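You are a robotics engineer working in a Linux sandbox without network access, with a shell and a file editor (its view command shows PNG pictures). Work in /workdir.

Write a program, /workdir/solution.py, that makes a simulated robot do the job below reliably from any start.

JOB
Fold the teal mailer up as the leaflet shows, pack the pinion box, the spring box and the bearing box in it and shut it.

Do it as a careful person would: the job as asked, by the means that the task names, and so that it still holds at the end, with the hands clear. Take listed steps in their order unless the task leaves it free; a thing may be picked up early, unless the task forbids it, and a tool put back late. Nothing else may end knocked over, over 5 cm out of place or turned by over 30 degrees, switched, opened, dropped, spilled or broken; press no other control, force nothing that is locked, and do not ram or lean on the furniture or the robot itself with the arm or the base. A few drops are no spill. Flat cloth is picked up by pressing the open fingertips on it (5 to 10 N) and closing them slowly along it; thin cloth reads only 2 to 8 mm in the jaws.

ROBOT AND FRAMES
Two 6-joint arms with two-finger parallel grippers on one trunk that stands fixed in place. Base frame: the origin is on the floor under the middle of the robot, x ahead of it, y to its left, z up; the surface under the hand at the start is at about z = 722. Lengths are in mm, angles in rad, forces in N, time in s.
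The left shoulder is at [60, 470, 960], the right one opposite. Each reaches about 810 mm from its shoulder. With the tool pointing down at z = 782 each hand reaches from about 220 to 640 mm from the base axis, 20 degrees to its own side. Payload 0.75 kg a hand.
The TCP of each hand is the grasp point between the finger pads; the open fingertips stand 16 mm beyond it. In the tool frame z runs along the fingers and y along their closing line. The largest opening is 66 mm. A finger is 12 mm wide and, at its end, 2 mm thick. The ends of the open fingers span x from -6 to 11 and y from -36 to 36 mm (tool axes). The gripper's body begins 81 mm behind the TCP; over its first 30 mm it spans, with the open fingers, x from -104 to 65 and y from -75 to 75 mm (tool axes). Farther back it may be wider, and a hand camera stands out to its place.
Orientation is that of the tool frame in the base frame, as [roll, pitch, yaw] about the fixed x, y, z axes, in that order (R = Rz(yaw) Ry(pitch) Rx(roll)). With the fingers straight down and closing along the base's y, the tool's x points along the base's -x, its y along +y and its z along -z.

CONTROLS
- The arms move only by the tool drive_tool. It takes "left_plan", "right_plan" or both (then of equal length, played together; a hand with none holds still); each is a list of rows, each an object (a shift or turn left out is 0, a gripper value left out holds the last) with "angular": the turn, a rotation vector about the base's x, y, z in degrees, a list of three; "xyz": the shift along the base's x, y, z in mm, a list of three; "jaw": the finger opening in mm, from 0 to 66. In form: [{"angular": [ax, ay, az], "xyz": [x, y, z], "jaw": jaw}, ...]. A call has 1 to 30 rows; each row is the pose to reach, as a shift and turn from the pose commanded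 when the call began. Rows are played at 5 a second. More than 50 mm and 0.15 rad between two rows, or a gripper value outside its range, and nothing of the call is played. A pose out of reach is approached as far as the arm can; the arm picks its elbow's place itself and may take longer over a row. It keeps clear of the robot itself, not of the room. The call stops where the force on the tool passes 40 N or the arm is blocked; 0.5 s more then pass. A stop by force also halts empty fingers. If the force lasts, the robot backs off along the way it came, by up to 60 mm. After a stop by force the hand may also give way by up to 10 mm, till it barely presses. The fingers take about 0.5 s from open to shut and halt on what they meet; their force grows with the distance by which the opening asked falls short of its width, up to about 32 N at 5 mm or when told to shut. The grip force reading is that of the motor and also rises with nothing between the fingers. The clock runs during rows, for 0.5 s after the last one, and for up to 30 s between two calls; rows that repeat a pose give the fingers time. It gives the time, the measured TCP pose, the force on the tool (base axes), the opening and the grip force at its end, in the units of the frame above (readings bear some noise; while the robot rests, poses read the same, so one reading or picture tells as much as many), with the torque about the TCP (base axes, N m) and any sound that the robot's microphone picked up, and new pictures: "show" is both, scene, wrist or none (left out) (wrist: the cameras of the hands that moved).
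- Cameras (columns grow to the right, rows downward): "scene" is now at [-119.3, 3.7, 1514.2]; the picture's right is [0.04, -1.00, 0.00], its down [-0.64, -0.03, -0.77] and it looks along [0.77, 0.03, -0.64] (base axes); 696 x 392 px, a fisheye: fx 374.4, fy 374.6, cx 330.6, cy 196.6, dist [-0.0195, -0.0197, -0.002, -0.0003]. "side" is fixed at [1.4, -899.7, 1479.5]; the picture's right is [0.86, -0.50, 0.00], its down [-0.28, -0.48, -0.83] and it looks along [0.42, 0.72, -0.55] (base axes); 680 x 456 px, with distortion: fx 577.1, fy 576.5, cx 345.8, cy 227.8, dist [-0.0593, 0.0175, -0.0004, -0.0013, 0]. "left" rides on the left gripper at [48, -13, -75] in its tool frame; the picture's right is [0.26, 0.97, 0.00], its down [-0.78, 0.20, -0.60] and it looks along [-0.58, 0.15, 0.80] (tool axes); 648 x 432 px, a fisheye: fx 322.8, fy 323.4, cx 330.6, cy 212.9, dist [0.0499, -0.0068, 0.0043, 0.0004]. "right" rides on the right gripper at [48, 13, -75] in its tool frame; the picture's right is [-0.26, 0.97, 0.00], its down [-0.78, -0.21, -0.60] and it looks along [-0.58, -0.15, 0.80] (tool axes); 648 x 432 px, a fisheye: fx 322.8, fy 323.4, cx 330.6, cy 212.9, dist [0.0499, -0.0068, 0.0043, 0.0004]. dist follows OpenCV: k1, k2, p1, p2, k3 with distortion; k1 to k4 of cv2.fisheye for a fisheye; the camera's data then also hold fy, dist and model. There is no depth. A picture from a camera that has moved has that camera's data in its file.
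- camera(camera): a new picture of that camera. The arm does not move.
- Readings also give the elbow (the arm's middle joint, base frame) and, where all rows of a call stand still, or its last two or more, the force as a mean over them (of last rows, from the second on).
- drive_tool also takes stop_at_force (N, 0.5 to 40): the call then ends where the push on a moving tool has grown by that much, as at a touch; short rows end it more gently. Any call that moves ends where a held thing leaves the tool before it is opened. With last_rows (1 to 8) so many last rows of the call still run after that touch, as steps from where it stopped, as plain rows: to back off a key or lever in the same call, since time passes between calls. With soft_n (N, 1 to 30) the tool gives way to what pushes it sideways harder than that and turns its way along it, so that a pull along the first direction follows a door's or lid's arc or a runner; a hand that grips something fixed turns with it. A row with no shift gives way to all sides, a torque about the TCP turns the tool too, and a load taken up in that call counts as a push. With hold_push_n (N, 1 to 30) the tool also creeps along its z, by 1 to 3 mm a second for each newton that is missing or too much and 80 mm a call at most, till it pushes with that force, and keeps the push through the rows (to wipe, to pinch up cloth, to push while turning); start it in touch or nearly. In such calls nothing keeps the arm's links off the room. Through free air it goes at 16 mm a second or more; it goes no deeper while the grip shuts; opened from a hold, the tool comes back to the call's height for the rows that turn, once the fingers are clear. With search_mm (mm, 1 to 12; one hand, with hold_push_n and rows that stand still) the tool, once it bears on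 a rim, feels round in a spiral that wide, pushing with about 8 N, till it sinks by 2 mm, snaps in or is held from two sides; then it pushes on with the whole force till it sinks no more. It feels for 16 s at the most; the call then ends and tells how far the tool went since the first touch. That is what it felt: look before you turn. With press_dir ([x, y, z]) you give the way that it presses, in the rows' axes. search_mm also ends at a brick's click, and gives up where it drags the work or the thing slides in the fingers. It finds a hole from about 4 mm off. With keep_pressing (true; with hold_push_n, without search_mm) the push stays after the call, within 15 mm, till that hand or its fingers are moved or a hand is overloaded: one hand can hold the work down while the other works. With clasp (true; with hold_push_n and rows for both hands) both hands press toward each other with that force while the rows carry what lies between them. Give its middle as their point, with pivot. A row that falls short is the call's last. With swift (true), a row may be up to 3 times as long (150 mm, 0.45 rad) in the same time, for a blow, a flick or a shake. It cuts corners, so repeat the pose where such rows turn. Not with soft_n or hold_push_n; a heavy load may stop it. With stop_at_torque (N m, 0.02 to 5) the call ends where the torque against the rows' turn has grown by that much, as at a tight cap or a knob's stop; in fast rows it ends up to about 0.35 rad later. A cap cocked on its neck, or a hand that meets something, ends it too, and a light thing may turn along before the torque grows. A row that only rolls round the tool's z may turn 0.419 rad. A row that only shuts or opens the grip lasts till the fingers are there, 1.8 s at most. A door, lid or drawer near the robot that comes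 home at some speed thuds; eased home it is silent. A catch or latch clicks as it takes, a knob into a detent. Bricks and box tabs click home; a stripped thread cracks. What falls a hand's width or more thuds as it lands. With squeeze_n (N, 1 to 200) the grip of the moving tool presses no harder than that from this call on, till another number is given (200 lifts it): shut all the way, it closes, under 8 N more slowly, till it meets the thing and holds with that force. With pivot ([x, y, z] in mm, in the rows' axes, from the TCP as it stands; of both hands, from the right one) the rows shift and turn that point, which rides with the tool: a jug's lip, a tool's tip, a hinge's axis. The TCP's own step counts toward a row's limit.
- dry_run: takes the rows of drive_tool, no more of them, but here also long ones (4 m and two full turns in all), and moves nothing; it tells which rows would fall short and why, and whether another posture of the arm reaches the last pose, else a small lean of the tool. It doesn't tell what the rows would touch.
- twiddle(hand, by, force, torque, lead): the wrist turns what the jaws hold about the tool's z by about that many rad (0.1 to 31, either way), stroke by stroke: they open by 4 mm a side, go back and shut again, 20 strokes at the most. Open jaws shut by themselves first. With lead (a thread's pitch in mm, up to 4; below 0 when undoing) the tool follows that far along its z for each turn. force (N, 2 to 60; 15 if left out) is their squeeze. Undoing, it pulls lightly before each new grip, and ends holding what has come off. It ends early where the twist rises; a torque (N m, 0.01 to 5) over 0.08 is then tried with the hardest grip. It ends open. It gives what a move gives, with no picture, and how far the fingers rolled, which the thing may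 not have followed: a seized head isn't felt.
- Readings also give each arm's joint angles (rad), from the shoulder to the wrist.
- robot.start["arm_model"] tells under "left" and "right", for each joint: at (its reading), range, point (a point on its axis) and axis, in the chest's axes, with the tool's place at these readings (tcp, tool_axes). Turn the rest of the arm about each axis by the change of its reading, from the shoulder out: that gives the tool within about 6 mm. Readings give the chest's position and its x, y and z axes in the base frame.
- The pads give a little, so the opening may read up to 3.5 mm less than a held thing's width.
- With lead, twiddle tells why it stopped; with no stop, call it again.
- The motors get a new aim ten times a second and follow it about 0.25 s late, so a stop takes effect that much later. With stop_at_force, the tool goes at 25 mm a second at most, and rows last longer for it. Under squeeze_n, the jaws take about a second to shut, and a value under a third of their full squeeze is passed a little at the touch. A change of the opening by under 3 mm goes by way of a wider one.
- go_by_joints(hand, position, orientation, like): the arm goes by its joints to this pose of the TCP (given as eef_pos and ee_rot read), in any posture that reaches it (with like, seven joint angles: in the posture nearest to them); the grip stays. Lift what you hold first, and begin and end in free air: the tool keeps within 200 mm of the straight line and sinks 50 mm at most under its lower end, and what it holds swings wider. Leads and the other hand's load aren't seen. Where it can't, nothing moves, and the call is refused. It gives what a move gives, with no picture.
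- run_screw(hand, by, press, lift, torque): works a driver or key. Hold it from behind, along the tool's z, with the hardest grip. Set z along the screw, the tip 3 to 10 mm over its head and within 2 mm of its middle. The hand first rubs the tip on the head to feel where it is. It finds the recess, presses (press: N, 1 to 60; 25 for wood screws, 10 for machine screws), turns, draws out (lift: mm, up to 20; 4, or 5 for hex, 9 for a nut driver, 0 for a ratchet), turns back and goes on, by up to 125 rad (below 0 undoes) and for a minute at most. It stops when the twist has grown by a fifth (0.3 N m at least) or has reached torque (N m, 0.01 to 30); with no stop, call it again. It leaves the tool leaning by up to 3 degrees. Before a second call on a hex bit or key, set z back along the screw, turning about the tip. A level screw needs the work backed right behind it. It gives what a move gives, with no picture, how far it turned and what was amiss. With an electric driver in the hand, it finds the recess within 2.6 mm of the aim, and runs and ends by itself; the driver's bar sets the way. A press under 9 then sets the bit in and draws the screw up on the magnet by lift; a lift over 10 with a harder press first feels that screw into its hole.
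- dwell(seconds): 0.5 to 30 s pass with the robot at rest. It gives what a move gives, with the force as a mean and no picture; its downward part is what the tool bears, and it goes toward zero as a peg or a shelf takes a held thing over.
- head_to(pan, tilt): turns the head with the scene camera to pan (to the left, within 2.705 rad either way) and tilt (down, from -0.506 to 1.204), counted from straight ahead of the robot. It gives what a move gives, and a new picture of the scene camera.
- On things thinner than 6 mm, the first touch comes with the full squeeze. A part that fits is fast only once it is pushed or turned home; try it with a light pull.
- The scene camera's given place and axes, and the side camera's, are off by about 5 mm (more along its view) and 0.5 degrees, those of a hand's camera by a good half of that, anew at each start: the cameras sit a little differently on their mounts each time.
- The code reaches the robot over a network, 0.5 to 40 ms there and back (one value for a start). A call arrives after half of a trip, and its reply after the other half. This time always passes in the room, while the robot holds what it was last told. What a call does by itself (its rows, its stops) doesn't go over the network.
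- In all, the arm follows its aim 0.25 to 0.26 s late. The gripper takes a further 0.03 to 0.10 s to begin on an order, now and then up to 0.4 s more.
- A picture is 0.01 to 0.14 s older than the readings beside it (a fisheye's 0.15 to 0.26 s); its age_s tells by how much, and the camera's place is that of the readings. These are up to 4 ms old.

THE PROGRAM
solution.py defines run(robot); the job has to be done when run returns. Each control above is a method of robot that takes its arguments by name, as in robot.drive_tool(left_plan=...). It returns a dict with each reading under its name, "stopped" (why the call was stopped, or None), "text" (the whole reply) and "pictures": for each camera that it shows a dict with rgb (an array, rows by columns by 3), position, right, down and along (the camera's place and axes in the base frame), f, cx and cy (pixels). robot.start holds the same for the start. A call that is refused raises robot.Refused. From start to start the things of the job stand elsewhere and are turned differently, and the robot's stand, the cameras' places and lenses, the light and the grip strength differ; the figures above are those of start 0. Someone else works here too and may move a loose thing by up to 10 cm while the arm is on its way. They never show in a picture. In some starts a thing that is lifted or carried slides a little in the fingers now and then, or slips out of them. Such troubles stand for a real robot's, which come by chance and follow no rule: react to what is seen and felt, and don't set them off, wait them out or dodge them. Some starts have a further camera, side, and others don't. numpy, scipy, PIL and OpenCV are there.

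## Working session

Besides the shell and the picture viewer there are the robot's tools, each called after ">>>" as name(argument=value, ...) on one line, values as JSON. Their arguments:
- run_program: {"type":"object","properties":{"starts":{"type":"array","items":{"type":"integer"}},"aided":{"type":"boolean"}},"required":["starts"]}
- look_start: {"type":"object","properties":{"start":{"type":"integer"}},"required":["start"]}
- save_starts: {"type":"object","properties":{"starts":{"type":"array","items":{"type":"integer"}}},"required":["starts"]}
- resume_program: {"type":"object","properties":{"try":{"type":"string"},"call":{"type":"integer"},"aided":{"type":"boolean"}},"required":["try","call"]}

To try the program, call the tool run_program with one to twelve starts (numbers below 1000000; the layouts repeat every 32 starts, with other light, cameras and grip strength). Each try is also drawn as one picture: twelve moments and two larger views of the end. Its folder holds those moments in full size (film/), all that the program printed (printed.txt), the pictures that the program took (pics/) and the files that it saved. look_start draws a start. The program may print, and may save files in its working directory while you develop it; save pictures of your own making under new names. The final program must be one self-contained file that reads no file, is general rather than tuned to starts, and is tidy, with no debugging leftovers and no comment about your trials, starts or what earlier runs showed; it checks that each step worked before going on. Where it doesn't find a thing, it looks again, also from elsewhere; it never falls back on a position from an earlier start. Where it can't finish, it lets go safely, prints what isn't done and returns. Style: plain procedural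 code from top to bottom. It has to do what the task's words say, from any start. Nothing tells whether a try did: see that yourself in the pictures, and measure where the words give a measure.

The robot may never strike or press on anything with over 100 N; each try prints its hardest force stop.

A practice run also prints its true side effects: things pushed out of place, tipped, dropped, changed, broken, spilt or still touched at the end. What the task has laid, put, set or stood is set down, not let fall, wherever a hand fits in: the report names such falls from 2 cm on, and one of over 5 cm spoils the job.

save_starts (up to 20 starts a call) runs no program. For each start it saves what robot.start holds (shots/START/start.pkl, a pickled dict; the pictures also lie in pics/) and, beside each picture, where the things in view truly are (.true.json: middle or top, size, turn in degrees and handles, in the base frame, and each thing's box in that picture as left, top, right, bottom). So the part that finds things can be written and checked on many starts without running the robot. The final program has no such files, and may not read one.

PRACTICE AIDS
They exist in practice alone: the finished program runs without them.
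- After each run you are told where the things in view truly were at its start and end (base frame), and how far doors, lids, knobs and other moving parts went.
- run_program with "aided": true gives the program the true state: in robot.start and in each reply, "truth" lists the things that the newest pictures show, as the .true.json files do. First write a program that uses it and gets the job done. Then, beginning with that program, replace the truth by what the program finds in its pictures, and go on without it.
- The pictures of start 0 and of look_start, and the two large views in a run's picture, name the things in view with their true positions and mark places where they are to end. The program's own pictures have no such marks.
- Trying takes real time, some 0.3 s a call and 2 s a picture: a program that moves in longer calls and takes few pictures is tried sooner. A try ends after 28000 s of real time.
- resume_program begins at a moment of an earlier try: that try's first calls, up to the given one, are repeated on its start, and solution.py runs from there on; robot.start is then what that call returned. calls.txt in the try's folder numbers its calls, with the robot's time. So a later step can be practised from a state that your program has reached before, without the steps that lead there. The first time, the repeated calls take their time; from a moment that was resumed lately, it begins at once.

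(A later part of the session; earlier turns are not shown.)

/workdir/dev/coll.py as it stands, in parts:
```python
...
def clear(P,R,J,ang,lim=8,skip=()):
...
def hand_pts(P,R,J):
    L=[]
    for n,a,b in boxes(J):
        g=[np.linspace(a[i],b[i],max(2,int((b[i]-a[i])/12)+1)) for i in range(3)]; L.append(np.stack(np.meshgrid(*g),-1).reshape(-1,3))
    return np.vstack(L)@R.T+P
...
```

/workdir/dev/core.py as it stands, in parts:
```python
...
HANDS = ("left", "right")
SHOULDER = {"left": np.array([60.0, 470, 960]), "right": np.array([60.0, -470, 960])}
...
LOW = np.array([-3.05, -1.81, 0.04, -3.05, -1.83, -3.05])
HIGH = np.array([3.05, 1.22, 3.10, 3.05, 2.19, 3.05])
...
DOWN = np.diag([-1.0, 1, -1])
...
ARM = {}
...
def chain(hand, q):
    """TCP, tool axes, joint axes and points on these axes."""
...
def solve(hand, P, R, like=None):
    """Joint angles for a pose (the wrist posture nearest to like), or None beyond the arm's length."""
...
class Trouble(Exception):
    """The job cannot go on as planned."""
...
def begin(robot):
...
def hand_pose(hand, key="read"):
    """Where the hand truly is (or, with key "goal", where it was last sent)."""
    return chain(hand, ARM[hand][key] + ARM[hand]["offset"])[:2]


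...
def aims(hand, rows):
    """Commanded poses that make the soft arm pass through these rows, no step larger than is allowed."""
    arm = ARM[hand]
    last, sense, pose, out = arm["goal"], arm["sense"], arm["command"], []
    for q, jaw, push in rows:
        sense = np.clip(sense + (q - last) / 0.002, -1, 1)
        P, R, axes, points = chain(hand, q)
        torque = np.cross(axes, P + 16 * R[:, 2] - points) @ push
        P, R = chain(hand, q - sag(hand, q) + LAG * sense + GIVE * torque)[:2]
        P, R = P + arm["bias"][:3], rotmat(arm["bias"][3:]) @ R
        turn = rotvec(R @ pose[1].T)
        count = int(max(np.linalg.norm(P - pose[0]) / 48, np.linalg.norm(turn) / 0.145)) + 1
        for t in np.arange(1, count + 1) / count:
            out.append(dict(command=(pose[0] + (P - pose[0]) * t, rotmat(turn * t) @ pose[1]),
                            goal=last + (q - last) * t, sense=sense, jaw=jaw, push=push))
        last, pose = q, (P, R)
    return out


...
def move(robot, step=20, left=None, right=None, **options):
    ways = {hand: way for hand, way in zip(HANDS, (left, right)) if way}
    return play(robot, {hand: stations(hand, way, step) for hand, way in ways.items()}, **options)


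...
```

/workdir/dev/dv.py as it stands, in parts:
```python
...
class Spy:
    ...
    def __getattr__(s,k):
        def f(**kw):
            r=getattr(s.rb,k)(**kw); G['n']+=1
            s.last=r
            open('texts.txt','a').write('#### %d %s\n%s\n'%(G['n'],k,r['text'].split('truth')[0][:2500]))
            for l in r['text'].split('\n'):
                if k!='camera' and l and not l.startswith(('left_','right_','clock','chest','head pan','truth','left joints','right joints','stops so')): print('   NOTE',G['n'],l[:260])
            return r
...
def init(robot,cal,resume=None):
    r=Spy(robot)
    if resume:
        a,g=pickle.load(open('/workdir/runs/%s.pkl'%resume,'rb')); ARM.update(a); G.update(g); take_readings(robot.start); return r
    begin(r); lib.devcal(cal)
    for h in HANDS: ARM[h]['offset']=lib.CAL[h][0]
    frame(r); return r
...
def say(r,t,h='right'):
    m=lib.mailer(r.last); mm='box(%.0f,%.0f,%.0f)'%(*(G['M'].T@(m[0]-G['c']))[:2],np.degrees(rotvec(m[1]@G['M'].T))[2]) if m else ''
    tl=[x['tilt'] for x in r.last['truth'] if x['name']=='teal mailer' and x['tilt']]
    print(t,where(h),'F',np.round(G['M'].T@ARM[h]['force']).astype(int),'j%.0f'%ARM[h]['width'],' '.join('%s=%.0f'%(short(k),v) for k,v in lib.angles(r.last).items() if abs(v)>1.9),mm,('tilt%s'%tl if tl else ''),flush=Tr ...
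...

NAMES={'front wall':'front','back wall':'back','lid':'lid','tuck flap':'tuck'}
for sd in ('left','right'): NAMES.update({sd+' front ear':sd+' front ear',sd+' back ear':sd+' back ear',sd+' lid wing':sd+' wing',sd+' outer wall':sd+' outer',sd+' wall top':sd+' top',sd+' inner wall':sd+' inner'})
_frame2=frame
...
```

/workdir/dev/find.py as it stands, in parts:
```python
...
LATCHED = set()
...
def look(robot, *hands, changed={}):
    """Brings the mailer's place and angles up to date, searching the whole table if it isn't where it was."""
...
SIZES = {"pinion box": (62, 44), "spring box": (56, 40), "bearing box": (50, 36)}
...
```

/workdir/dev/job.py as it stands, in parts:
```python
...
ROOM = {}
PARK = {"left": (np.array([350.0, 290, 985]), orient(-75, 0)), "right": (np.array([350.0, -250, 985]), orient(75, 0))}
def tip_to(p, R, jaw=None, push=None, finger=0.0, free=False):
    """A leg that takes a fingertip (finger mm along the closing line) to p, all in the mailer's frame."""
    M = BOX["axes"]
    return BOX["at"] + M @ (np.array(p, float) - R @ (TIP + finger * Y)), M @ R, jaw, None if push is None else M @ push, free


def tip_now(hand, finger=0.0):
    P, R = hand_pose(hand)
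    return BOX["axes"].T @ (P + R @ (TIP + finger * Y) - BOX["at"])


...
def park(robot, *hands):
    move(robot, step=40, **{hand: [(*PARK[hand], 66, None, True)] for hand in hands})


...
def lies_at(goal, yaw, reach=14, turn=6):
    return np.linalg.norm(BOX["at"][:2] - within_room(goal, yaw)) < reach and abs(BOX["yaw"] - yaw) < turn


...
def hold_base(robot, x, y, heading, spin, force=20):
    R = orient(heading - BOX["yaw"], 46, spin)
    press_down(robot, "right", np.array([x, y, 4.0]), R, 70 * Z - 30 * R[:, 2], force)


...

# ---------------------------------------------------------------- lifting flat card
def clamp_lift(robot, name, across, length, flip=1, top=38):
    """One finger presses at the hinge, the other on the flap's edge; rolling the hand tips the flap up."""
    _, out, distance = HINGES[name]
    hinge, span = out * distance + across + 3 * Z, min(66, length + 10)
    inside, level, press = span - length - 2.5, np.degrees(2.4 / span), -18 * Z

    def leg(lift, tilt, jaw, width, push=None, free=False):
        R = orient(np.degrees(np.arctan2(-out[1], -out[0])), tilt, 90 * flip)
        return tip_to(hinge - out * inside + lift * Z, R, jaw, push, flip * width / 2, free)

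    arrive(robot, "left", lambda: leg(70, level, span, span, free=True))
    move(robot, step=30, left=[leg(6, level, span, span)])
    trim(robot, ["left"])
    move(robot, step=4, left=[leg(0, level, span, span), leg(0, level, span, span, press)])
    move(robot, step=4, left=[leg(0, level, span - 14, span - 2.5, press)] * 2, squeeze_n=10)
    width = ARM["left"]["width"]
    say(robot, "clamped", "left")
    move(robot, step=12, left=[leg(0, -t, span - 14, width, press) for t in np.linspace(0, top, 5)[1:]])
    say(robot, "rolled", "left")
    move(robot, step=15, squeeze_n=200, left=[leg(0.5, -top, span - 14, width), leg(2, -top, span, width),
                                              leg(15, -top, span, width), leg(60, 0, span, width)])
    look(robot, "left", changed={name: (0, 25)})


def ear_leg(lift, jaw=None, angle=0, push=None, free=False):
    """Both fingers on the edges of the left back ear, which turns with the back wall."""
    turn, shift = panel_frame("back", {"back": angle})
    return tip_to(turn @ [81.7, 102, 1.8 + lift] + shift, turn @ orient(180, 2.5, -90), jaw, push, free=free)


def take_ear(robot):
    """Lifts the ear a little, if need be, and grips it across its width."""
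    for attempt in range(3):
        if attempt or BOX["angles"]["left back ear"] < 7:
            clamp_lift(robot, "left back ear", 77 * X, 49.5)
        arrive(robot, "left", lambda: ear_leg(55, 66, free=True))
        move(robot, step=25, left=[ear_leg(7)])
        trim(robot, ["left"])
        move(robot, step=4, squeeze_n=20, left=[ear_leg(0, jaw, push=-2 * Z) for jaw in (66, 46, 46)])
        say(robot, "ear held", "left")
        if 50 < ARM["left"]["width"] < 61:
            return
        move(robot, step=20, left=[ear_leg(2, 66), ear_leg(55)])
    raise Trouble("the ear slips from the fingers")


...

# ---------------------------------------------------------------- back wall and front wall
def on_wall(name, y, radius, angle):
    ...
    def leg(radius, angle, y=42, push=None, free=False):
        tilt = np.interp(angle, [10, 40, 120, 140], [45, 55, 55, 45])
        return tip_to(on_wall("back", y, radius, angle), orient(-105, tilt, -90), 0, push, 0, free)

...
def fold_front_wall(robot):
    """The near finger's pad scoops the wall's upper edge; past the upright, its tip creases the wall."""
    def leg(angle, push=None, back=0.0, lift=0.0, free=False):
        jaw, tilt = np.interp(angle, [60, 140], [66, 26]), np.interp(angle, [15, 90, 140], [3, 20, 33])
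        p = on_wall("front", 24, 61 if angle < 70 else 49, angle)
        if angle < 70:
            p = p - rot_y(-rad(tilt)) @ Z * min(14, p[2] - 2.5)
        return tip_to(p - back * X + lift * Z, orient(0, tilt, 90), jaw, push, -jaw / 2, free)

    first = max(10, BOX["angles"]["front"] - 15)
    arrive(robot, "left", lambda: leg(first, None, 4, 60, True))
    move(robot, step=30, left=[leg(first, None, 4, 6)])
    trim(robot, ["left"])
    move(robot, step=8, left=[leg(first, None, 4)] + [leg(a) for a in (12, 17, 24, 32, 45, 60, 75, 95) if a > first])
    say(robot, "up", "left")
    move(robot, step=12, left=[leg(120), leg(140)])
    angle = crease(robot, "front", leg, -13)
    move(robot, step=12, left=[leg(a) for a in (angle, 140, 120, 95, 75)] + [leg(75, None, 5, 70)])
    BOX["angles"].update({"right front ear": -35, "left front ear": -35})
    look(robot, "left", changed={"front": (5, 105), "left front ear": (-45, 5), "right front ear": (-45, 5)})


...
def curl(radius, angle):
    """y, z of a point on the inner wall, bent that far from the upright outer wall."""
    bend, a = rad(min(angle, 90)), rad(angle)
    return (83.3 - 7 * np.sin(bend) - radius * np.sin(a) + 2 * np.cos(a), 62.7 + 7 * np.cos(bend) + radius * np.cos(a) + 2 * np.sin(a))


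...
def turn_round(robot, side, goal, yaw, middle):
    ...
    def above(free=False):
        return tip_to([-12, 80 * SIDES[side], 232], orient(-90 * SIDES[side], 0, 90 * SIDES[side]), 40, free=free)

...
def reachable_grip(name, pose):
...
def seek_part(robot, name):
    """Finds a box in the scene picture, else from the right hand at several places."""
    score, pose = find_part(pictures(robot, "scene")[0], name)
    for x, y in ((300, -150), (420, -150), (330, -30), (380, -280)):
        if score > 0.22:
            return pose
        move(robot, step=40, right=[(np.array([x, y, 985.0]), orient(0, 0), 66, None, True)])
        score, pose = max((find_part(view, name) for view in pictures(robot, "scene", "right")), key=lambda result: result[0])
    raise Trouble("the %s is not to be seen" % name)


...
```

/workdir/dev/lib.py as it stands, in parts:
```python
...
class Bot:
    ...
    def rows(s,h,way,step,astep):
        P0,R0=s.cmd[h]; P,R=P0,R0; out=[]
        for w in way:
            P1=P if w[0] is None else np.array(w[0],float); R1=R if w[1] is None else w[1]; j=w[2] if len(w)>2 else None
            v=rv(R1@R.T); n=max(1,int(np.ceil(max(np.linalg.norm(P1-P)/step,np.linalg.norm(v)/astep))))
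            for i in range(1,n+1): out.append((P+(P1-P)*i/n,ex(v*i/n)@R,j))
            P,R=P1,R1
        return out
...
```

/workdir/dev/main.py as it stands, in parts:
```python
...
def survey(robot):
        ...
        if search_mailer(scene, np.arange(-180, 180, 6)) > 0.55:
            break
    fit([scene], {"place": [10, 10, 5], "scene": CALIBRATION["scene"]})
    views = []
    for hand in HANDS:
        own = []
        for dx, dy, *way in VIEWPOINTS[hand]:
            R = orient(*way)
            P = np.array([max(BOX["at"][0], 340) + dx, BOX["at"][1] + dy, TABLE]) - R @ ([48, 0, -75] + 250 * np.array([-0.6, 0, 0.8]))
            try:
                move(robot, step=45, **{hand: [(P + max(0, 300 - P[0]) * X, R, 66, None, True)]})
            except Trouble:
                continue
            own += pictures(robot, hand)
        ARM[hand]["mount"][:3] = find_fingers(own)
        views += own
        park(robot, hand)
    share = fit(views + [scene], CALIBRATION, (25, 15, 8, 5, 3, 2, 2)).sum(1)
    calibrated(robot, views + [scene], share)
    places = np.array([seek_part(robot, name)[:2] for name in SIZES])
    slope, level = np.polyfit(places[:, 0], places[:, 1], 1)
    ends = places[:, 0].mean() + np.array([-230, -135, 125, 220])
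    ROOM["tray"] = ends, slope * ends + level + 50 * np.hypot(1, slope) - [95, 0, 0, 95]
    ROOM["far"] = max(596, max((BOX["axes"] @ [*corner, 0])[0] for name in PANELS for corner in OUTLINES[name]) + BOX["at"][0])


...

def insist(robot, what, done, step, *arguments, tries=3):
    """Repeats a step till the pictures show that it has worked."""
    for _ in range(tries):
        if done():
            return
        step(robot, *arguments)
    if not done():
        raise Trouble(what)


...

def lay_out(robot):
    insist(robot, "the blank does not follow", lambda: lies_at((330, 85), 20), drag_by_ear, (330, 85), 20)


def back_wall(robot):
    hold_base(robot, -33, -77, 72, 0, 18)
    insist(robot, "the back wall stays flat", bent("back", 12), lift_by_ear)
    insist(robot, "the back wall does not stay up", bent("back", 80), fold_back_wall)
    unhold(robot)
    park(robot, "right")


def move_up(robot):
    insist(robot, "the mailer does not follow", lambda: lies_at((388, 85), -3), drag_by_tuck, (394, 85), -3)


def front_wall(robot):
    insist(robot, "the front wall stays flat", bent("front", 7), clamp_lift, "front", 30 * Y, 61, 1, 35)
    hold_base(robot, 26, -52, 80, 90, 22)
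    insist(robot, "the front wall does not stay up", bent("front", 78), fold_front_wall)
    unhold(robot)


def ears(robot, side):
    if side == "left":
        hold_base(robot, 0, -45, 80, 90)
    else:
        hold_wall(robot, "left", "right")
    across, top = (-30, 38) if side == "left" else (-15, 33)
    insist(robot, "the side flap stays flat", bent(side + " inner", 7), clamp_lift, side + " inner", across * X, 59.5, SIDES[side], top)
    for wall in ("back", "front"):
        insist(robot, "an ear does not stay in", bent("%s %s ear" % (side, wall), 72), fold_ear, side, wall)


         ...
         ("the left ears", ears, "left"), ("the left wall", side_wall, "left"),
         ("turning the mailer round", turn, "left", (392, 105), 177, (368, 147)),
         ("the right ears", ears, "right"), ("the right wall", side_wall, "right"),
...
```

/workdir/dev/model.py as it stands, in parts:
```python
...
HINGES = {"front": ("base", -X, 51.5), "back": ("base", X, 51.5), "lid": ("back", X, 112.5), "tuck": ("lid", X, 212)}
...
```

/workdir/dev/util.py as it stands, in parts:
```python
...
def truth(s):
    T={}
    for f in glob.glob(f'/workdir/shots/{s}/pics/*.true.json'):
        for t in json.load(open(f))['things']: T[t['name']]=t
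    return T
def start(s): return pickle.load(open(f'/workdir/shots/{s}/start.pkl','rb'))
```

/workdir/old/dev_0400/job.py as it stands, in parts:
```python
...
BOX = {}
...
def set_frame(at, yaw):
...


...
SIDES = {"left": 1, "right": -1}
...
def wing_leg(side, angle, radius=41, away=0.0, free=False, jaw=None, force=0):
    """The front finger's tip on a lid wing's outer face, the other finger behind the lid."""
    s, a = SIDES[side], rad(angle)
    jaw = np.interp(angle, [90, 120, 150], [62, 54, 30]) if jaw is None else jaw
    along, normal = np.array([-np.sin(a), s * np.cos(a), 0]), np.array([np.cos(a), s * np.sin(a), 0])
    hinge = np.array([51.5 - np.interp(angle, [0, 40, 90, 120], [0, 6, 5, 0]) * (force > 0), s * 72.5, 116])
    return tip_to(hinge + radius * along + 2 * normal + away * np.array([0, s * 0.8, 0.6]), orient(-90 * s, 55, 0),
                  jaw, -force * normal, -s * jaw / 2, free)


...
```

```bash
cd /workdir; cat > dev/drv.py <<'E'
"""dev driver: runs main.STEPS with logging, marks, truth comparison"""
import pickle, os, time, traceback
import core, see, find, job, main
from main import *
np.set_printoptions(suppress=True,precision=1,linewidth=200)
G={'n':0,'true':{},'gauge':np.zeros(3),'pics':{}}; OPT={'override':False}
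NAMES={'front wall':'front','back wall':'back','lid':'lid','tuck flap':'tuck'}
for sd in SIDES: NAMES.update({sd+' front ear':sd+' front ear',sd+' back ear':sd+' back ear',sd+' lid wing':sd+' wing',sd+' outer wall':sd+' outer',sd+' wall top':sd+' top',sd+' inner wall':sd+' inner'})
def short(n): return ''.join(w[0] for w in n.split()).upper() if ' ' in n else n
def absorb(r):
    fresh={}
    for t in r.get('truth',[]) or []:
        k=t['name'].replace('teal mailer ','')
        if 'now' in t and k in NAMES: fresh[NAMES[k]]=t['now']
        elif t['name']=='teal mailer': fresh['pose']=np.array([*t['centre'][:2],t['yaw']+90.]); fresh['tilt']=t['tilt']
        elif t['name'] in SIZES: fresh[t['name']]=(t['centre'],t['yaw'],t['tilt'])
    G['true'].update(fresh); G['fresh']=fresh
class Spy:
    def __init__(s,robot): s.rb=robot; s.start=robot.start; s.last=robot.start; s.Refused=robot.Refused
    def __getattr__(s,k):
        def f(**kw):
            r=getattr(s.rb,k)(**kw); G['n']+=1; s.last=r; absorb(r); G['clock']=r.get('clock',G.get('clock'))
            for c,p in (r.get('pictures') or {}).items(): p['call']=G['n']
            open('texts.txt','a').write('#### %d %s\n%s\n'%(G['n'],k,r['text'].split('truth')[0][:2500]))
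            for l in r['text'].split('\n'):
                if k not in('camera','head_to') and l and not l.startswith(('left_','right_','clock','chest','head pan','truth','left joints','right joints','stops so')): print('   NOTE',G['n'],l[:170])
            return r
        return f
def pose_error():
    e=np.r_[BOX['at'][:2],BOX['yaw']]-G['true']['pose']-G['gauge']; e[2]=(e[2]+180)%360-180; return e
def moved():
    T=G['true']; L=G.setdefault('said',{}); out=[]
    for k in HINGES:
        if k in T and abs(T[k]-L.get(k,0))>=3: out.append('%s=%.0f'%(short(k),T[k])); L[k]=T[k]
    return ' '.join(out)
def say(r,t,h='right'):
    e=''
    if 'pose' in G.get('fresh',{}):
        e=-pose_error(); e[:2]=BOX['axes'][:2,:2].T@e[:2]; e='box(%.0f,%.0f,%.0f)'%tuple(e)+(' tilt%d'%G['true']['tilt'] if G['true']['tilt']>1 else '')
    print('  ',G['n'],t,np.round(tip_now(h)).astype(int),'F',np.round(BOX['axes'].T@ARM[h]['force']).astype(int),'j%.0f'%ARM[h]['width'],moved(),e,flush=True)
def slim(views): return [{k:(np.zeros(6) if k=='wobble' else v) for k,v in w.items() if k!='colour'} for w in views]
def seen(r,views,before,changed,share):
    T=G['true']; A=BOX['angles']; o='  %d look %s (%.0f,%.0f,%.0f) s%.2f'%(G['n'],''.join(v['name'][0] for v in views),*BOX['at'][:2],BOX['yaw'],share)
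    pickle.dump(dict(views=slim(views),before=before,changed=changed,true=dict(T),gauge=G['gauge'],arm=ARM,head=HEAD,latched=LATCHED,after=(BOX['at'],BOX['yaw'],A)),open('look%03d.pkl'%G['n'],'wb'))
    if 'pose' not in T: print(o,' '.join('%s=%.0f'%(short(k),A[k]) for k in A if k in changed or abs(A[k]-before[2][k])>5),flush=True); return
    e=pose_error(); bad={k:A[k]-T[k] for k in HINGES if k in T and k not in LATCHED and abs(A[k]-T[k])>5}
    print(o,'err',e,' '.join('%s=%.0f/%.0f'%(short(k),A[k],T.get(k,0)) for k in A if k in changed or k in bad),'|',moved(),flush=True)
    if OPT['override']:
        if np.linalg.norm(e[:2])>6 or abs(e[2])>3: print('   OVERRIDE pose'); set_frame(BOX['at'][:2]-e[:2],BOX['yaw']-e[2])
        for k in HINGES:
            if k in T and k not in LATCHED and (k in bad or k in changed): A[k]=T[k]
def spotted(r,name,score,pose):
    T=G['true'].get(name); print('  %d spotted %s %.2f'%(G['n'],name,score),pose,T)
def calibrated(r,views,share):
    pickle.dump(dict(views=slim(views),true=dict(G['true']),start={k:v for k,v in r.start.items() if k!='pictures'}),open('calib.pkl','wb'))
    if 'pose' in G['true']: G['gauge']=np.zeros(3); G['gauge']=pose_error()
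    print('  calibrated',len(views),share,BOX['at'],'%.1f'%BOX['yaw'],'gauge',G['gauge'])
    for h in HANDS: print('   ',h,np.degrees(ARM[h]['offset']),ARM[h]['mount']*[1,1,1,57,57,57])
_trim=core.trim
def trim(r,hands,*a,**k):
    m0=[hand_pose(h,'goal')[0]-hand_pose(h)[0] for h in hands]; _trim(r,hands,*a,**k)
    for h,m in zip(hands,m0):
        if np.linalg.norm(m)>8 or np.linalg.norm(hand_pose(h,'goal')[0]-hand_pose(h)[0])>2.5: print('   trim',h,m,'->',hand_pose(h,'goal')[0]-hand_pose(h)[0])
for m in (find,job,main):
    for k in ('say','seen','spotted','calibrated','trim'): setattr(m,k,globals()[k])
STATE=dict(ARM=ARM,BOX=BOX,HEAD=HEAD,ROOM=ROOM,LATCHED=LATCHED,G=G)
def mark(name): pickle.dump(STATE,open('%s.pkl'%name,'wb')); print('MARK',name,'call',G['n'],'t=%.0f'%(G.get('clock') or 0),flush=True)
def restore(path):
    for k,v in pickle.load(open('/workdir/runs/%s.pkl'%path,'rb')).items(): STATE[k].clear(); STATE[k].update(v)
def drive(robot,first=0,last=99,resume=None,override=False):
    r=Spy(robot); OPT['override']=override; t0=time.time()
    if resume: restore(resume)
    else: begin(r); absorb(robot.start)
    for i,(what,step,*args) in list(enumerate(main.STEPS))[first:last+1]:
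        print('==',i,what,flush=True)
        try: step(r,*args)
        except Trouble as e:
            print('TROUBLE',e,'at',' < '.join('%s:%d'%(f.name,f.lineno) for f in traceback.extract_tb(e.__traceback__)[::-1][:6])); r.camera(camera='scene'); print(moved()); break
        mark('m%d'%i)
    print('real %.0f s, cpu %.0f s'%(time.time()-t0,time.process_time())); return r
E
cat > dev/sim.py <<'E'
"""offline walk through the whole job: reach, keep-out and clearance margins"""
import sys; sys.path.insert(0,'/workdir/dev')
import core, see, find, job, main, util, coll, pickle, traceback
from main import *
from scipy.spatial import cKDTree
LEAF=pickle.load(open('/workdir/dev/leaflet.pkl','rb')); LOG=[]; S={}
def cloud(J):
    return coll.hand_pts(np.zeros(3),np.eye(3),J)
CL={j:cloud(j) for j in (0,33,66)}
def body(h,q,j):
    P,R,ax,pt=chain(h,q); C=CL[int(round(j/33))*33]@R.T+P
    return C,P,R,pt
def fake_play(robot,rows,show='none',**o):
    op=next(f.name for f in traceback.extract_stack()[::-1] if f.filename.endswith(('job.py','main.py')) and f.name not in('arrive','carry','<lambda>'))
    for h,rs in rows.items():
        oh='left' if h=='right' else 'right'; O=cKDTree(body(oh,ARM[oh]['goal'],ARM[oh]['jaw'])[0])
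        for n,(q,j,p) in enumerate(rs):
            C,P,R,pt=body(h,q,j); x0,k,ya,yb=LEAF[S['s']]; z=C[:,2]-722; ya,yb=(ya+yb)/2-205,(ya+yb)/2+205
            m=dict(lim=100*np.minimum(q-LOW,HIGH-q).min(),reach=605-np.linalg.norm(pt[3]-SHOULDER[h]),q5=100*abs(q[4]),deck=np.maximum(C[:,0]-179,C[:,2]-850).min(),
                   leaf=np.max([x0+k*(C[:,1]-100)+0.45*z-C[:,0],ya-C[:,1],C[:,1]-yb,z-260],0).min(),shirt=np.max([S['shirt']-C[:,1],z-50,C[:,0]-500],0).min(),hand=O.query(C[::3])[0].min(),dq=30-100*np.abs(q-ARM[h]['goal']).max())
            if 'tray' in ROOM and op not in('pick','pack'): m['tray']=np.maximum(C[:,1]-np.interp(C[:,0],*ROOM['tray']),z-20).min()
            if S.get('panels') and op not in ('carry',):
                res=coll.clear(BOX['axes'].T@(P-BOX['at']),BOX['axes'].T@R,j,BOX['angles'],10)
                for (a,b),v in res.items():
                    if a[:3] not in ('tip','fin') or op in ('park','unhold','press_down'): m[a.strip('+-')+'/'+b]=min(v,m.get(a.strip('+-')+'/'+b,99))
            LOG.append((op,h,m)); ARM[h].update(goal=q,read=q,jaw=j,push=p,width=max(j,S.get('w',0)))
class Rb:
    def __getattr__(s,k): return lambda **kw: None
AFTER={'clamp_lift':14,'back':89,'front':90,'ear':85,'outer':40,'wing':95,'tuck':49,'lid':90}
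def fake_look(robot,*hands,changed={}):
    op=traceback.extract_stack()[-2].name
    for i,k in enumerate(changed):
        if op=='clamp_lift': BOX['angles'][k]=14
        elif op=='lift_by_ear': BOX['angles'][k]=22
        elif i==0 or op=='square_walls': BOX['angles'][k]=AFTER[k.split()[-1]]
    if op=='fold_ear' and 'left' in list(changed)[0]: BOX['angles']['back']=82
def fake_find(view,name,*a,**k):
    T=S['T'][name]; S['w']=SIZES[name][1]-1.5 if S['step']=='packing the boxes' else 0
    pose=np.array([*T['centre'][:2],T['yaw']],float)
    if S['w']:
        if S.get('n_'+name,0)>=2 and S.get('far_'+name): pose=np.array([*S['T']['spring box']['centre'][:2],T['yaw']],float)
        S['n_'+name]=S.get('n_'+name,0)+1; rank,_,w=reachable_grip(name,pose); S['w']=w-1.5
        if rank: S['far_'+name]=1
    return 0.5,pose
core.play=fake_play
for m in (core,find,job,main):
    m.trim=lambda *a,**k:None; m.look=fake_look; m.pictures=lambda r,*c:[{'name':n} for n in c]; m.find_part=fake_find; m.take_readings=lambda r:None
    m.search_mailer=lambda *a:(set_frame(S['T']['teal mailer']['centre'],S['T']['teal mailer']['yaw']+90),1)[1]; m.fit=lambda *a:np.zeros((2,3)); m.find_fingers=lambda v:(S.setdefault('views',[]).append(len(v)),np.zeros(3))[1]
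_te=job.take_ear
def take_ear(r): S['w']=55; _te(r); S['w']=0
job.take_ear=take_ear
SHIRT=dict(enumerate([392,412,420,368,368,416,464,416,416,368,364,416,364,460,368,364,416,368,368,364,468,368,368,420,468,468,364,368,368,468,468,368]))
LIM=dict(lim=8,reach=12,q5=15,deck=14,leaf=12,shirt=0,hand=15,dq=5,tray=5)
def walk(s,first=0,last=99,panels=False):
    S.clear(); S.update(s=s,T=util.truth(s),shirt=SHIRT[s],panels=panels); BOX.clear(); BOX['angles']={k:0. for k in HINGES}; LATCHED.clear(); ROOM.clear(); set_frame((400,100),0)
    for h,sg in SIDES.items():
        q=solve(h,np.array([330.,125*sg,1000]),DOWN); ARM[h]=dict(offset=np.zeros(6),mount=np.zeros(6),goal=q,read=q,jaw=66.,push=np.zeros(3),width=66)
    out=[]
    for i,(what,step,*args) in list(enumerate(main.STEPS))[:last+1]:
        LOG.clear(); S['step']=what; S['w']=0; err=''
        try: step(Rb(),*args)
        except Trouble as e: err='FAIL %s %s'%(e,[f.name for f in traceback.extract_tb(e.__traceback__)][1:4])
        W={}
        for op,h,m in LOG:
            for k,v in m.items():
                if v<LIM.get(k,3): W[op,h[0],k]=min(v,W.get((op,h[0],k),99))
        if i>=first and (W or err): out.append('  %d %s %s'%(i,' '.join('%s.%s.%s=%.0f'%(*k,v) for k,v in W.items()),err))
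        if err: break
    print(s,S.get('views'),'\n'.join(out).strip())
if __name__=='__main__':
    a=sys.argv
    for s in eval(a[1]): walk(s,int(a[2]),int(a[3]),len(a)>4)
E
time python3 dev/sim.py "[7]" 0 99 p
```

```text
7 [7, 6] 0 survey.r.lim=5 
  2 press_down.r.tip/base=-2 press_down.r.tip/right outer=-1 
  4 clamp_lift.l.body/tuck=-32 clamp_lift.l.rail/lid=-9 clamp_lift.l.body/lid=-14 clamp_lift.l.rail/back=-1 press_down.r.fin/back=1 press_down.r.tip/base=-1 press_down.r.fin/right back ear=3 unhold.r.fin/back=3 
  5 press_down.r.d405/right wing=-4 press_down.r.tip/base=-0 press_down.r.cam/right front ear=0 clamp_lift.l.rail/front=-4 fold_ear.l.rail/left wing=-1 fold_ear.l.cam/left wing=-3 fold_ear.l.d405/left wing=-11 
  6 raise_flap.l.shirt=-8 roll_flap.l.rail/left inner=-18 unhold.r.d405/right wing=-2 
  7 turn_round.l.rail/lid=-23 turn_round.l.body/lid=-31 turn_round.l.body/tuck=-33 turn_round.l.rail/right wing=-23 turn_round.l.body/right wing=-30 turn_round.l.cam/right wing=-26 turn_round.l.cam/lid=-26 turn_round.l.rail/tuck=3 turn_round.l.d405/left wing=-22 turn_round.l.d405/lid=-4 turn_round.l.brk/lid=-16 turn_round.l.brk/tuck=-14 turn_round.l.brk/left wing=-16 turn_round.l.body/left wing=-17 turn_round.l.rail/left wing=-23 turn_round.l.cam/tuck=-2 turn_round.l.cam/left wing=-16 turn_round.l.lim=7 turn_round.l.reach=6 park.l.reach=11 
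  8 press_down.r.cam/left wing=2 press_down.r.fin/left outer=1 press_down.r.tip/left top=3 press_down.r.fin/left top=1 press_down.r.tip/left inner=3 press_down.r.fin/left inner=1 clamp_lift.l.cam/right wing=-0 fold_ear.l.rail/right wing=1 fold_ear.l.cam/right wing=3 fold_ear.l.d405/right wing=-9 
  9 raise_flap.l.shirt=-5 roll_flap.l.rail/right inner=-18 unhold.r.cam/left wing=3 
  10 turn_round.l.rail/lid=-23 turn_round.l.rail/right wing=-23 turn_round.l.body/right wing=-15 turn_round.l.brk/right wing=-1 turn_round.l.body/lid=-20 turn_round.l.body/tuck=-16 turn_round.l.rail/tuck=3 turn_round.l.cam/lid=-26 turn_round.l.cam/right wing=-26 turn_round.l.cam/tuck=-2 
  12 turn_round.l.deck=14 
  13 press_down.l.cam/left wing=2 press_down.l.fin/left outer=1 press_down.l.tip/left top=3 press_down.l.fin/left top=1 press_down.l.tip/left inner=3 press_down.l.fin/left inner=1 unhold.l.cam/left wing=3 
  14 press_down.r.tip/right outer=-1 press_down.r.tip/right top=-1 
  15 shut_lid.l.rail/tuck=-23 shut_lid.l.cam/tuck=-20
real	0m28.542s
user	0m27.918s
sys	0m0.760s
```

```bash
cd /workdir; sed -i "s/if S.get('panels') and op not in ('carry',):/if S.get('panels') and not carrying:/; s/^    for h,rs in rows.items():/    carrying=any(f.name=='carry' for f in traceback.extract_stack())\n    for h,rs in rows.items():/" dev/sim.py; (python3 dev/sim.py "[0,1,2,12,13]" 0 99 > /tmp/a.txt &  python3 dev/sim.py "[20,21,24,27,29]" 0 99 > /tmp/b.txt; wait); cat /tmp/a.txt /tmp/b.txt | cut -c1-260
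```

```text
0 [7, 4] 6 raise_flap.l.shirt=-8 
  7 turn_round.l.lim=7 turn_round.l.reach=6 park.l.reach=11 
  9 raise_flap.l.shirt=-11 
  12 turn_round.l.deck=14
1 [7, 3] 1  FAIL the left hand cannot reach [523. 177. 747.] ['lay_out', 'insist', 'drag_by_ear']
2 [7, 4] 1  FAIL the left hand cannot reach [393. 244. 810.] ['lay_out', 'insist', 'drag_by_ear']
12 [7, 5] 2 fold_back_wall.l.shirt=-12 
  6 raise_flap.l.shirt=-12 
  7 turn_round.l.lim=7 turn_round.l.reach=6 park.l.reach=11 
  9 raise_flap.l.shirt=-20 
  12 turn_round.l.deck=14
13 [5, 5] 2 press_down.r.q5=14 press_down.r.dq=-2 lift_by_ear.l.dq=3 unhold.r.dq=4 
  6 raise_flap.l.shirt=-8 
  7 turn_round.l.lim=7 turn_round.l.reach=6 park.l.reach=11 
  11 lay_in.r.lim=6 
  12 turn_round.l.deck=14
20 [7, 4] 0 survey.r.lim=5 survey.r.reach=11 
  1  FAIL the left hand cannot reach [467. 277. 810.] ['lay_out', 'insist', 'drag_by_ear']
21 [6, 3] 2 press_down.r.dq=3 fold_back_wall.l.shirt=-14 
  5 fold_ear.l.shirt=-2 
  6 raise_flap.l.shirt=-27 
  7 turn_round.l.lim=7 turn_round.l.reach=6 park.l.reach=11 
  9 raise_flap.l.shirt=-18 
  12 turn_round.l.deck=14
24 [7, 4] 1 clamp_lift.l.lim=4 FAIL the left hand cannot reach [399. 310. 746.] ['lay_out', 'insist', 'drag_by_ear']
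27 [7, 5] 2 fold_back_wall.l.shirt=-14 
  6 raise_flap.l.shirt=-23 
  7 turn_round.l.lim=7 turn_round.l.reach=6 park.l.reach=11 
  9 raise_flap.l.shirt=-18 
  12 turn_round.l.deck=14
29 [7, 5] 0 survey.r.reach=4 
  1  FAIL the left hand cannot reach [452. 243. 810.] ['lay_out', 'insist', 'drag_by_ear']
```

```bash
cd /workdir; python3 - <<'E'
import re
s=open('dev/job.py').read()
s=s.replace('clamp_lift(robot, "left back ear", 77 * X, 49.5)','clamp_lift(robot, "left back ear", 77 * X, 49.5, -1)')
s=s.replace('tip_to([-12, 80 * SIDES[side], 232]','tip_to([-30, 0, 235]')
open('dev/job.py','w').write(s)
s=open('dev/main.py').read()
s=s.replace("hold_base(robot, -33, -77, 72, 0, 18)","hold_base(robot, -33, -77, 90, 0, 18)")
s=s.replace("P = np.array([max(BOX[\"at\"][0], 340) + dx, BOX[\"at\"][1] + dy, TABLE]) - R @ ([48, 0, -75] + 250 * np.array([-0.6, 0, 0.8]))",
"spot = np.clip(BOX[\"at\"], [340, 100 if hand == \"left\" else 0, 0], [365, 200 if hand == \"left\" else 120, 999]) + [dx, dy, 0]\n            P = spot - R @ ([48, 0, -75] + 250 * np.array([-0.6, 0, 0.8]))")
open('dev/main.py','w').write(s)
E
(python3 dev/sim.py "[1,2,13,20,21]" 0 99 > /tmp/a.txt &  python3 dev/sim.py "[24,29,30,31,16]" 0 99 > /tmp/b.txt; wait); cat /tmp/a.txt /tmp/b.txt | grep -v "raise_flap.l.shirt=-[0-9]* $\|deck=14$" | cut -c1-260
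```

```text
1 [7, 5] 2 lift_by_ear.l.dq=4 fold_back_wall.l.shirt=-14 
  7 turn_round.l.lim=7 turn_round.l.reach=8 
2 [7, 5] 2 fold_back_wall.l.shirt=-7 
  7 turn_round.l.lim=7 turn_round.l.reach=8 
13 [7, 5] 2 lift_by_ear.l.dq=3 
  7 turn_round.l.lim=7 turn_round.l.reach=8 
  11 lay_in.r.lim=6 
20 [7, 5] 2 lift_by_ear.l.dq=2 
  4 press_down.r.lim=5 unhold.r.lim=7 
  5 clamp_lift.l.lim=7 
  7 turn_round.l.lim=7 turn_round.l.reach=8 
21 [7, 5] 2 fold_back_wall.l.shirt=-14 
  5 fold_ear.l.shirt=-2 
  7 turn_round.l.lim=7 turn_round.l.reach=8 
24 [7, 5] 2 lift_by_ear.l.dq=-4 fold_back_wall.l.shirt=-14 
  4  FAIL the right hand cannot reach [417. 141. 745.] ['front_wall', 'hold_base', 'press_down']
29 [7, 5] 2 lift_by_ear.l.dq=-1 fold_back_wall.l.shirt=-6 
  4 press_down.r.lim=5 FAIL the right hand cannot reach [417. 130. 737.] ['front_wall', 'hold_base', 'press_down']
30 [7, 5] 2 lift_by_ear.l.dq=-3 fold_back_wall.l.shirt=-14 
  4 press_down.r.lim=4 FAIL the right hand cannot reach [417. 132. 737.] ['front_wall', 'hold_base', 'press_down']
31 [7, 5] 2 fold_back_wall.l.shirt=-14 
  5 fold_ear.l.shirt=-1 
  7 turn_round.l.lim=7 turn_round.l.reach=8 
16 [7, 5] 2 lift_by_ear.l.dq=4 fold_back_wall.l.shirt=-14 
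  7 turn_round.l.lim=7 turn_round.l.reach=8 
```

```bash
cd /workdir; python3 - <<'E'
s=open('dev/main.py').read()
s=s.replace("lies_at((388, 85), -3), drag_by_tuck, (394, 85), -3)","lies_at((382, 85), 2, 10), drag_by_tuck, (386, 85), 2)")
s=s.replace("hold_base(robot, 26, -52, 80, 90, 22)","hold_base(robot, 26, -60, 82, 90, 22)")
s=s.replace("(392, 105), 177","(384, 115), 177")
open('dev/main.py','w').write(s)
s=open('dev/core.py').read()
s=s.replace("count = int(max(np.linalg.norm(P - pose[0]) / 48, np.linalg.norm(turn) / 0.145)) + 1","count = int(max(np.linalg.norm(P - pose[0]) / 48, np.linalg.norm(turn) / 0.145, np.abs(q - last).max() / 0.2)) + 1")
open('dev/core.py','w').write(s)
E
sed -i 's/dq=5,tray/dq=-10,tray/; s/shirt=0,/shirt=-16,/' dev/sim.py
(python3 dev/sim.py "[1,13,20,12]" 0 99 > /tmp/a.txt &  python3 dev/sim.py "[24,29,30,0]" 0 99 > /tmp/b.txt; wait); cat /tmp/a.txt /tmp/b.txt | cut -c1-260
cat > solution.py <<'E'
import sys; sys.path.insert(0,'/workdir/dev')
import drv
def run(robot):
    drv.drive(robot, override=True)
E
```

```text
1 [7, 5] 5 fold_ear.l.deck=9 
  12 turn_round.l.deck=14
13 [7, 5] 5 fold_ear.l.deck=9 
  11 lay_in.r.lim=6 
  12 turn_round.l.deck=14
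20 [7, 5] 4 press_down.r.lim=7 
  5 fold_ear.l.deck=9 
  12 turn_round.l.deck=14
12 [7, 5] 5 fold_ear.l.deck=9 
  9 raise_flap.l.shirt=-25 
  12 turn_round.l.deck=14
24 [7, 5] 4 press_down.r.lim=4 FAIL the right hand cannot reach [414. 133. 741.] ['front_wall', 'hold_base', 'press_down']
29 [7, 5] 4 press_down.r.lim=5 unhold.r.lim=7 
  5 press_down.r.lim=8 fold_ear.l.deck=9 
  11 pick.r.lim=7 
  12 turn_round.l.deck=14
30 [7, 5] 4 press_down.r.lim=5 unhold.r.lim=7 
  5 press_down.r.lim=8 fold_ear.l.deck=9 
  12 turn_round.l.deck=14
0 [7, 5] 5 fold_ear.l.deck=9 
  12 turn_round.l.deck=14
```

```bash
cd /workdir; python3 - <<'E'
s=open('dev/main.py').read()
s=s.replace("lies_at((382, 85), 2, 10), drag_by_tuck, (386, 85), 2)","lies_at((386, 85), 1, 10), drag_by_tuck, (389, 85), 1)")
s=s.replace("hold_base(robot, 26, -60, 82, 90, 22)","hold_base(robot, 26, np.clip(110 - BOX[\"at\"][1], -76, -52), 78, 90, 22)")
s=s.replace("hold_base(robot, 0, -45, 80, 90)","hold_base(robot, 0, np.clip(125 - BOX[\"at\"][1], -70, -45), 82, 90)")
open('dev/main.py','w').write(s)
E
python3 dev/sim.py "[24]" 0 6
```

```text
24 [7, 5] 6 raise_flap.l.shirt=-18
```

>>> run_program(starts=[27], aided=true)

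```text
start 27: the program ran to its end; ended at 93 s after 59 calls; force stops 1, the hardest at 40 N; side effects: mailer left back ear is still touched; picture: runs/062_start27/film.png
truly, at the start (base frame, mm): teal mailer middle [334.0, 100.0, 723.0], turned -87.0 degrees; pinion box middle [317.0, -187.0, 734.0], turned -76.0 degrees; teal mailer inside top [338.0, 100.0, 725.0], turned -87.0 degrees; spring box middle [395.0, -168.0, 734.0], turned -76.0 degrees; bearing box middle [471.0, -149.0, 734.0], turned -76.0 degrees; teal mailer right inner wall middle [343.0, -81.0, 723.0], turned to -0.0 degrees (shut 90.0, open 0.0); teal mailer left outer wall middle [328.0, 214.0, 723.0], turned to -0.0 degrees (shut 90.0, open 0.0); order tray middle [395.0, -168.0, 728.0], turned -76.0 degrees; teal mailer front wall middle [252.0, 96.0, 723.0], turned to 0.0 degrees (shut 90.0, open 0.0); teal mailer left front ear middle [248.0, 198.0, 723.0], turned to -0.0 degrees (shut 90.0, open 0.0); teal mailer right wall top middle [342.0, -48.0, 723.0], turned to -0.0 degrees (shut 90.0, open 0.0); teal mailer back wall middle [416.0, 104.0, 723.0], turned to -0.0 degrees (shut 90.0, open 0.0); teal mailer left wall top middle [326.0, 248.0, 723.0], turned to -0.0 degrees (shut 90.0, open 0.0); teal mailer left back ear middle [409.0, 206.0, 723.0], turned to 0.0 degrees (shut 90.0, open 0.0); teal mailer right outer wall middle [340.0, -14.0, 723.0], turned to -0.0 degrees (shut 90.0, open 0.0); teal mailer left inner wall middle [324.0, 280.0, 723.0], turned to -0.0 degrees (shut 90.0, open 0.0)
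truly, at the end (base frame, mm): teal mailer middle [334.0, 95.0, 724.0], turned -87.0 degrees; pinion box middle [317.0, -187.0, 734.0], turned -76.0 degrees; teal mailer inside top [338.0, 95.0, 725.0], turned -87.0 degrees; spring box middle [395.0, -168.0, 734.0], turned -76.0 degrees; bearing box middle [471.0, -149.0, 734.0], turned -76.0 degrees; teal mailer left back ear middle [410.0, 201.0, 724.0], turned to 0.9 degrees (shut 90.0, open 0.0); teal mailer left lid wing middle [492.0, 197.0, 724.0], turned to 0.4 degrees (shut 90.0, open 0.0); teal mailer left outer wall middle [329.0, 208.0, 724.0], turned to 0.8 degrees (shut 90.0, open 0.0); teal mailer back wall middle [416.0, 99.0, 723.0], turned to 0.1 degrees (shut 90.0, open 0.0); teal mailer left wall top middle [327.0, 242.0, 724.0], turned to -0.1 degrees (shut 90.0, open 0.0); teal mailer left inner wall middle [325.0, 275.0, 725.0], turned to -0.0 degrees (shut 90.0, open 0.0); teal mailer lid middle [497.0, 103.0, 724.0], turned to 0.3 degrees (shut 90.0, open 0.0); teal mailer left front ear middle [249.0, 193.0, 724.0], turned to 0.1 degrees (shut 90.0, open 0.0); teal mailer tuck flap middle [573.0, 107.0, 724.0], turned to 0.0 degrees (shut 90.0, open 0.0); teal mailer front wall middle [253.0, 90.0, 724.0], turned to 0.0 degrees (shut 90.0, open 0.0); teal mailer right back ear middle [420.0, -4.0, 724.0], turned to 0.0 degrees (shut 90.0, open 0.0)
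truly, parts that move: teal mailer right inner wall turns from 90 (shut) to 0 (open) degrees: -0 at the start, -0 to -0 on the way, -0 at the end; teal mailer left outer wall turns from 90 (shut) to 0 (open) degrees: -0 at the start, -0 to 0.8 on the way, 0.8 at the end; teal mailer front wall turns from 90 (shut) to 0 (open) degrees: 0 at the start, 0 to 0 on the way, 0 at the end; teal mailer left front ear turns from 90 (shut) to 0 (open) degrees: -0 at the start, -0 to 0.1 on the way, 0.1 at the end; teal mailer right wall top turns from 90 (shut) to 0 (open) degrees: -0 at the start, -0 to -0 on the way, -0 at the end; teal mailer back wall turns from 90 (shut) to 0 (open) degrees: -0 at the start, -0 to 0.1 on the way, 0.1 at the end; teal mailer left wall top turns from 90 (shut) to 0 (open) degrees: -0 at the start, -0.1 to -0 on the way, -0.1 at the end; teal mailer left back ear turns from 90 (shut) to 0 (open) degrees: 0 at the start, 0 to 47.7 on the way, 0.9 at the end
== 0 finding the blank and the boxes
  calibrated 13 [2672  390] [334.4  99.6 722. ] 3.1 gauge [ 0.4 -0.4  0.1]
    left [-0.3 -0.4  0.4  0.5 -0.2 -2.6] [-1.7  0.3  3.6  0.1 -0.1  0. ]
    right [ 0.7 -0.3  0.  -1.  -0.6 -1.4] [-3.8  1.2  5.2 -0.4 -0.2 -0. ]
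MARK m0 call 48 t=81
== 1 laying the blank out
  52 look sl (335,99,3) s0.98 err [ 0.5 -0.8  0.3]  | 
   56 clamped [78 99  2] F [-5  7 21] j58  box(-0,1,-0)
   57 rolled [78 94 21] F [-5  6 23] j50 LBE=48 box(-0,1,-0)
   NOTE 58 stopped in row 2 (left hand): the force on the tool passed its limit at 40 N (the readings are from after the stop); the commanded pose is now the measured one
TROUBLE stopped in row 2 (left hand): the force on the tool passed its limit at 40 N (the readings are from after the stop); the commanded pose is now the measured one at play:197 < move:203 < clamp_lift:112 < take_ear:127 < drag_by_ear:140 < insist:54
LBE=1
real 134 s, cpu 4 s
```

```bash
cd /workdir; python3 - <<'E'
s=open('dev/job.py').read()
old=s[s.index('    move(robot, step=15, squeeze_n=200, left=[leg(0.5, -top'):s.index('    look(robot, "left", changed={name: (0, 25)})')]
new='''    now = ARM["left"]["width"]
    move(robot, step=5, left=[leg(0, -top, span - 14, width)] * 2 + [leg(2, -top, now + 2, width), leg(6, -top, span, width)])
    move(robot, step=15, squeeze_n=200, left=[leg(15, -top, span, width), leg(60, 0, span, width)])
'''
s=s.replace(old,new)
s=s.replace('''# ---------------------------------------------------------------- lifting flat card''','''def back_off(robot):
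    """The hands that aren't holding the mailer down let go, draw back and go aside."""
    for hand in HANDS:
        P, R = hand_pose(hand)
        if hand != BOX.get("hold", [None])[0] and np.linalg.norm(P - PARK[hand][0]) > 40:
            jaw, drawn = min(66, ARM[hand]["width"] + 14), P - 50 * R[:, 2] + 20 * Z
            high = np.array([*drawn[:2], max(drawn[2], PARK[hand][0][2] - 30)])
            for way in ([(P + 3 * Z, R, jaw, None, False)] * 3, [(drawn, R, jaw, None, False)], [(high, R, jaw, None, False)]):
                try:
                    move(robot, step=15, squeeze_n=200, **{hand: way})
                except Trouble:
                    continue
            park(robot, hand)


# ---------------------------------------------------------------- lifting flat card''')
open('dev/job.py','w').write(s)
s=open('dev/main.py').read()
old=s[s.index('def insist('):s.index('def lay_out')]
new='''def insist(robot, complaint, done, step, *arguments, tries=3, changed={}):
    """Repeats a step till the pictures show that it has worked."""
    for _ in range(tries):
        if done():
            return
        try:
            step(robot, *arguments)
        except Trouble as trouble:
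            print("Trying again:", trouble)
            back_off(robot)
            look(robot, "left", changed=changed)
    if not done():
        raise Trouble(complaint)


def bend(robot, name, least, step, *arguments, tries=3):
    insist(robot, "the %s panel springs back" % name, lambda: BOX["angles"][name] >= least, step, *arguments,
           tries=tries, changed={name: (-45, 105)})


'''
s=s.replace(old,new)
import re
s=re.sub(r'insist\(robot, "[^"]*", bent\((.*?), (\d+)\), ',r'bend(robot, \1, \2, ',s)
open('dev/main.py','w').write(s)
E
grep -n "bend(\|insist(" dev/main.py | cut -c1-170
```

```text
49:def insist(robot, complaint, done, step, *arguments, tries=3, changed={}):
64:def bend(robot, name, least, step, *arguments, tries=3):
65:    insist(robot, "the %s panel springs back" % name, lambda: BOX["angles"][name] >= least, step, *arguments,
70:    insist(robot, "the blank does not follow", lambda: lies_at((330, 85), 20), drag_by_ear, (330, 85), 20)
75:    bend(robot, "back", 12, lift_by_ear)
76:    bend(robot, "back", 80, fold_back_wall)
82:    insist(robot, "the mailer does not follow", lambda: lies_at((386, 85), 1, 10), drag_by_tuck, (389, 85), 1)
86:    bend(robot, "front", 7, clamp_lift, "front", 30 * Y, 61, 1, 35)
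88:    bend(robot, "front", 78, fold_front_wall)
98:    bend(robot, side + " inner", 7, clamp_lift, side + " inner", across * X, 59.5, SIDES[side], top)
100:        bend(robot, "%s %s ear" % (side, wall), 72, fold_ear, side, wall)
104:    bend(robot, side + " outer", 25, raise_flap, side)
105:    insist(robot, "the walls are not upright", lambda: min(BOX["angles"]["front"], BOX["angles"]["back"]) >= 84, square_walls)
106:    insist(robot, "the side wall does not latch", lambda: side + " inner" in LATCHED, roll_flap, side, tries=1)
112:    insist(robot, "the mailer does not turn", lambda: lies_at(goal, yaw, 20, 8), turn_round, side, goal, yaw, middle)
138:    bend(robot, side + " wing", 87, fold_wing, side)
145:    bend(robot, "tuck", 30, bend_tuck)
146:    bend(robot, "lid", 84, shut_lid, tries=1)
```

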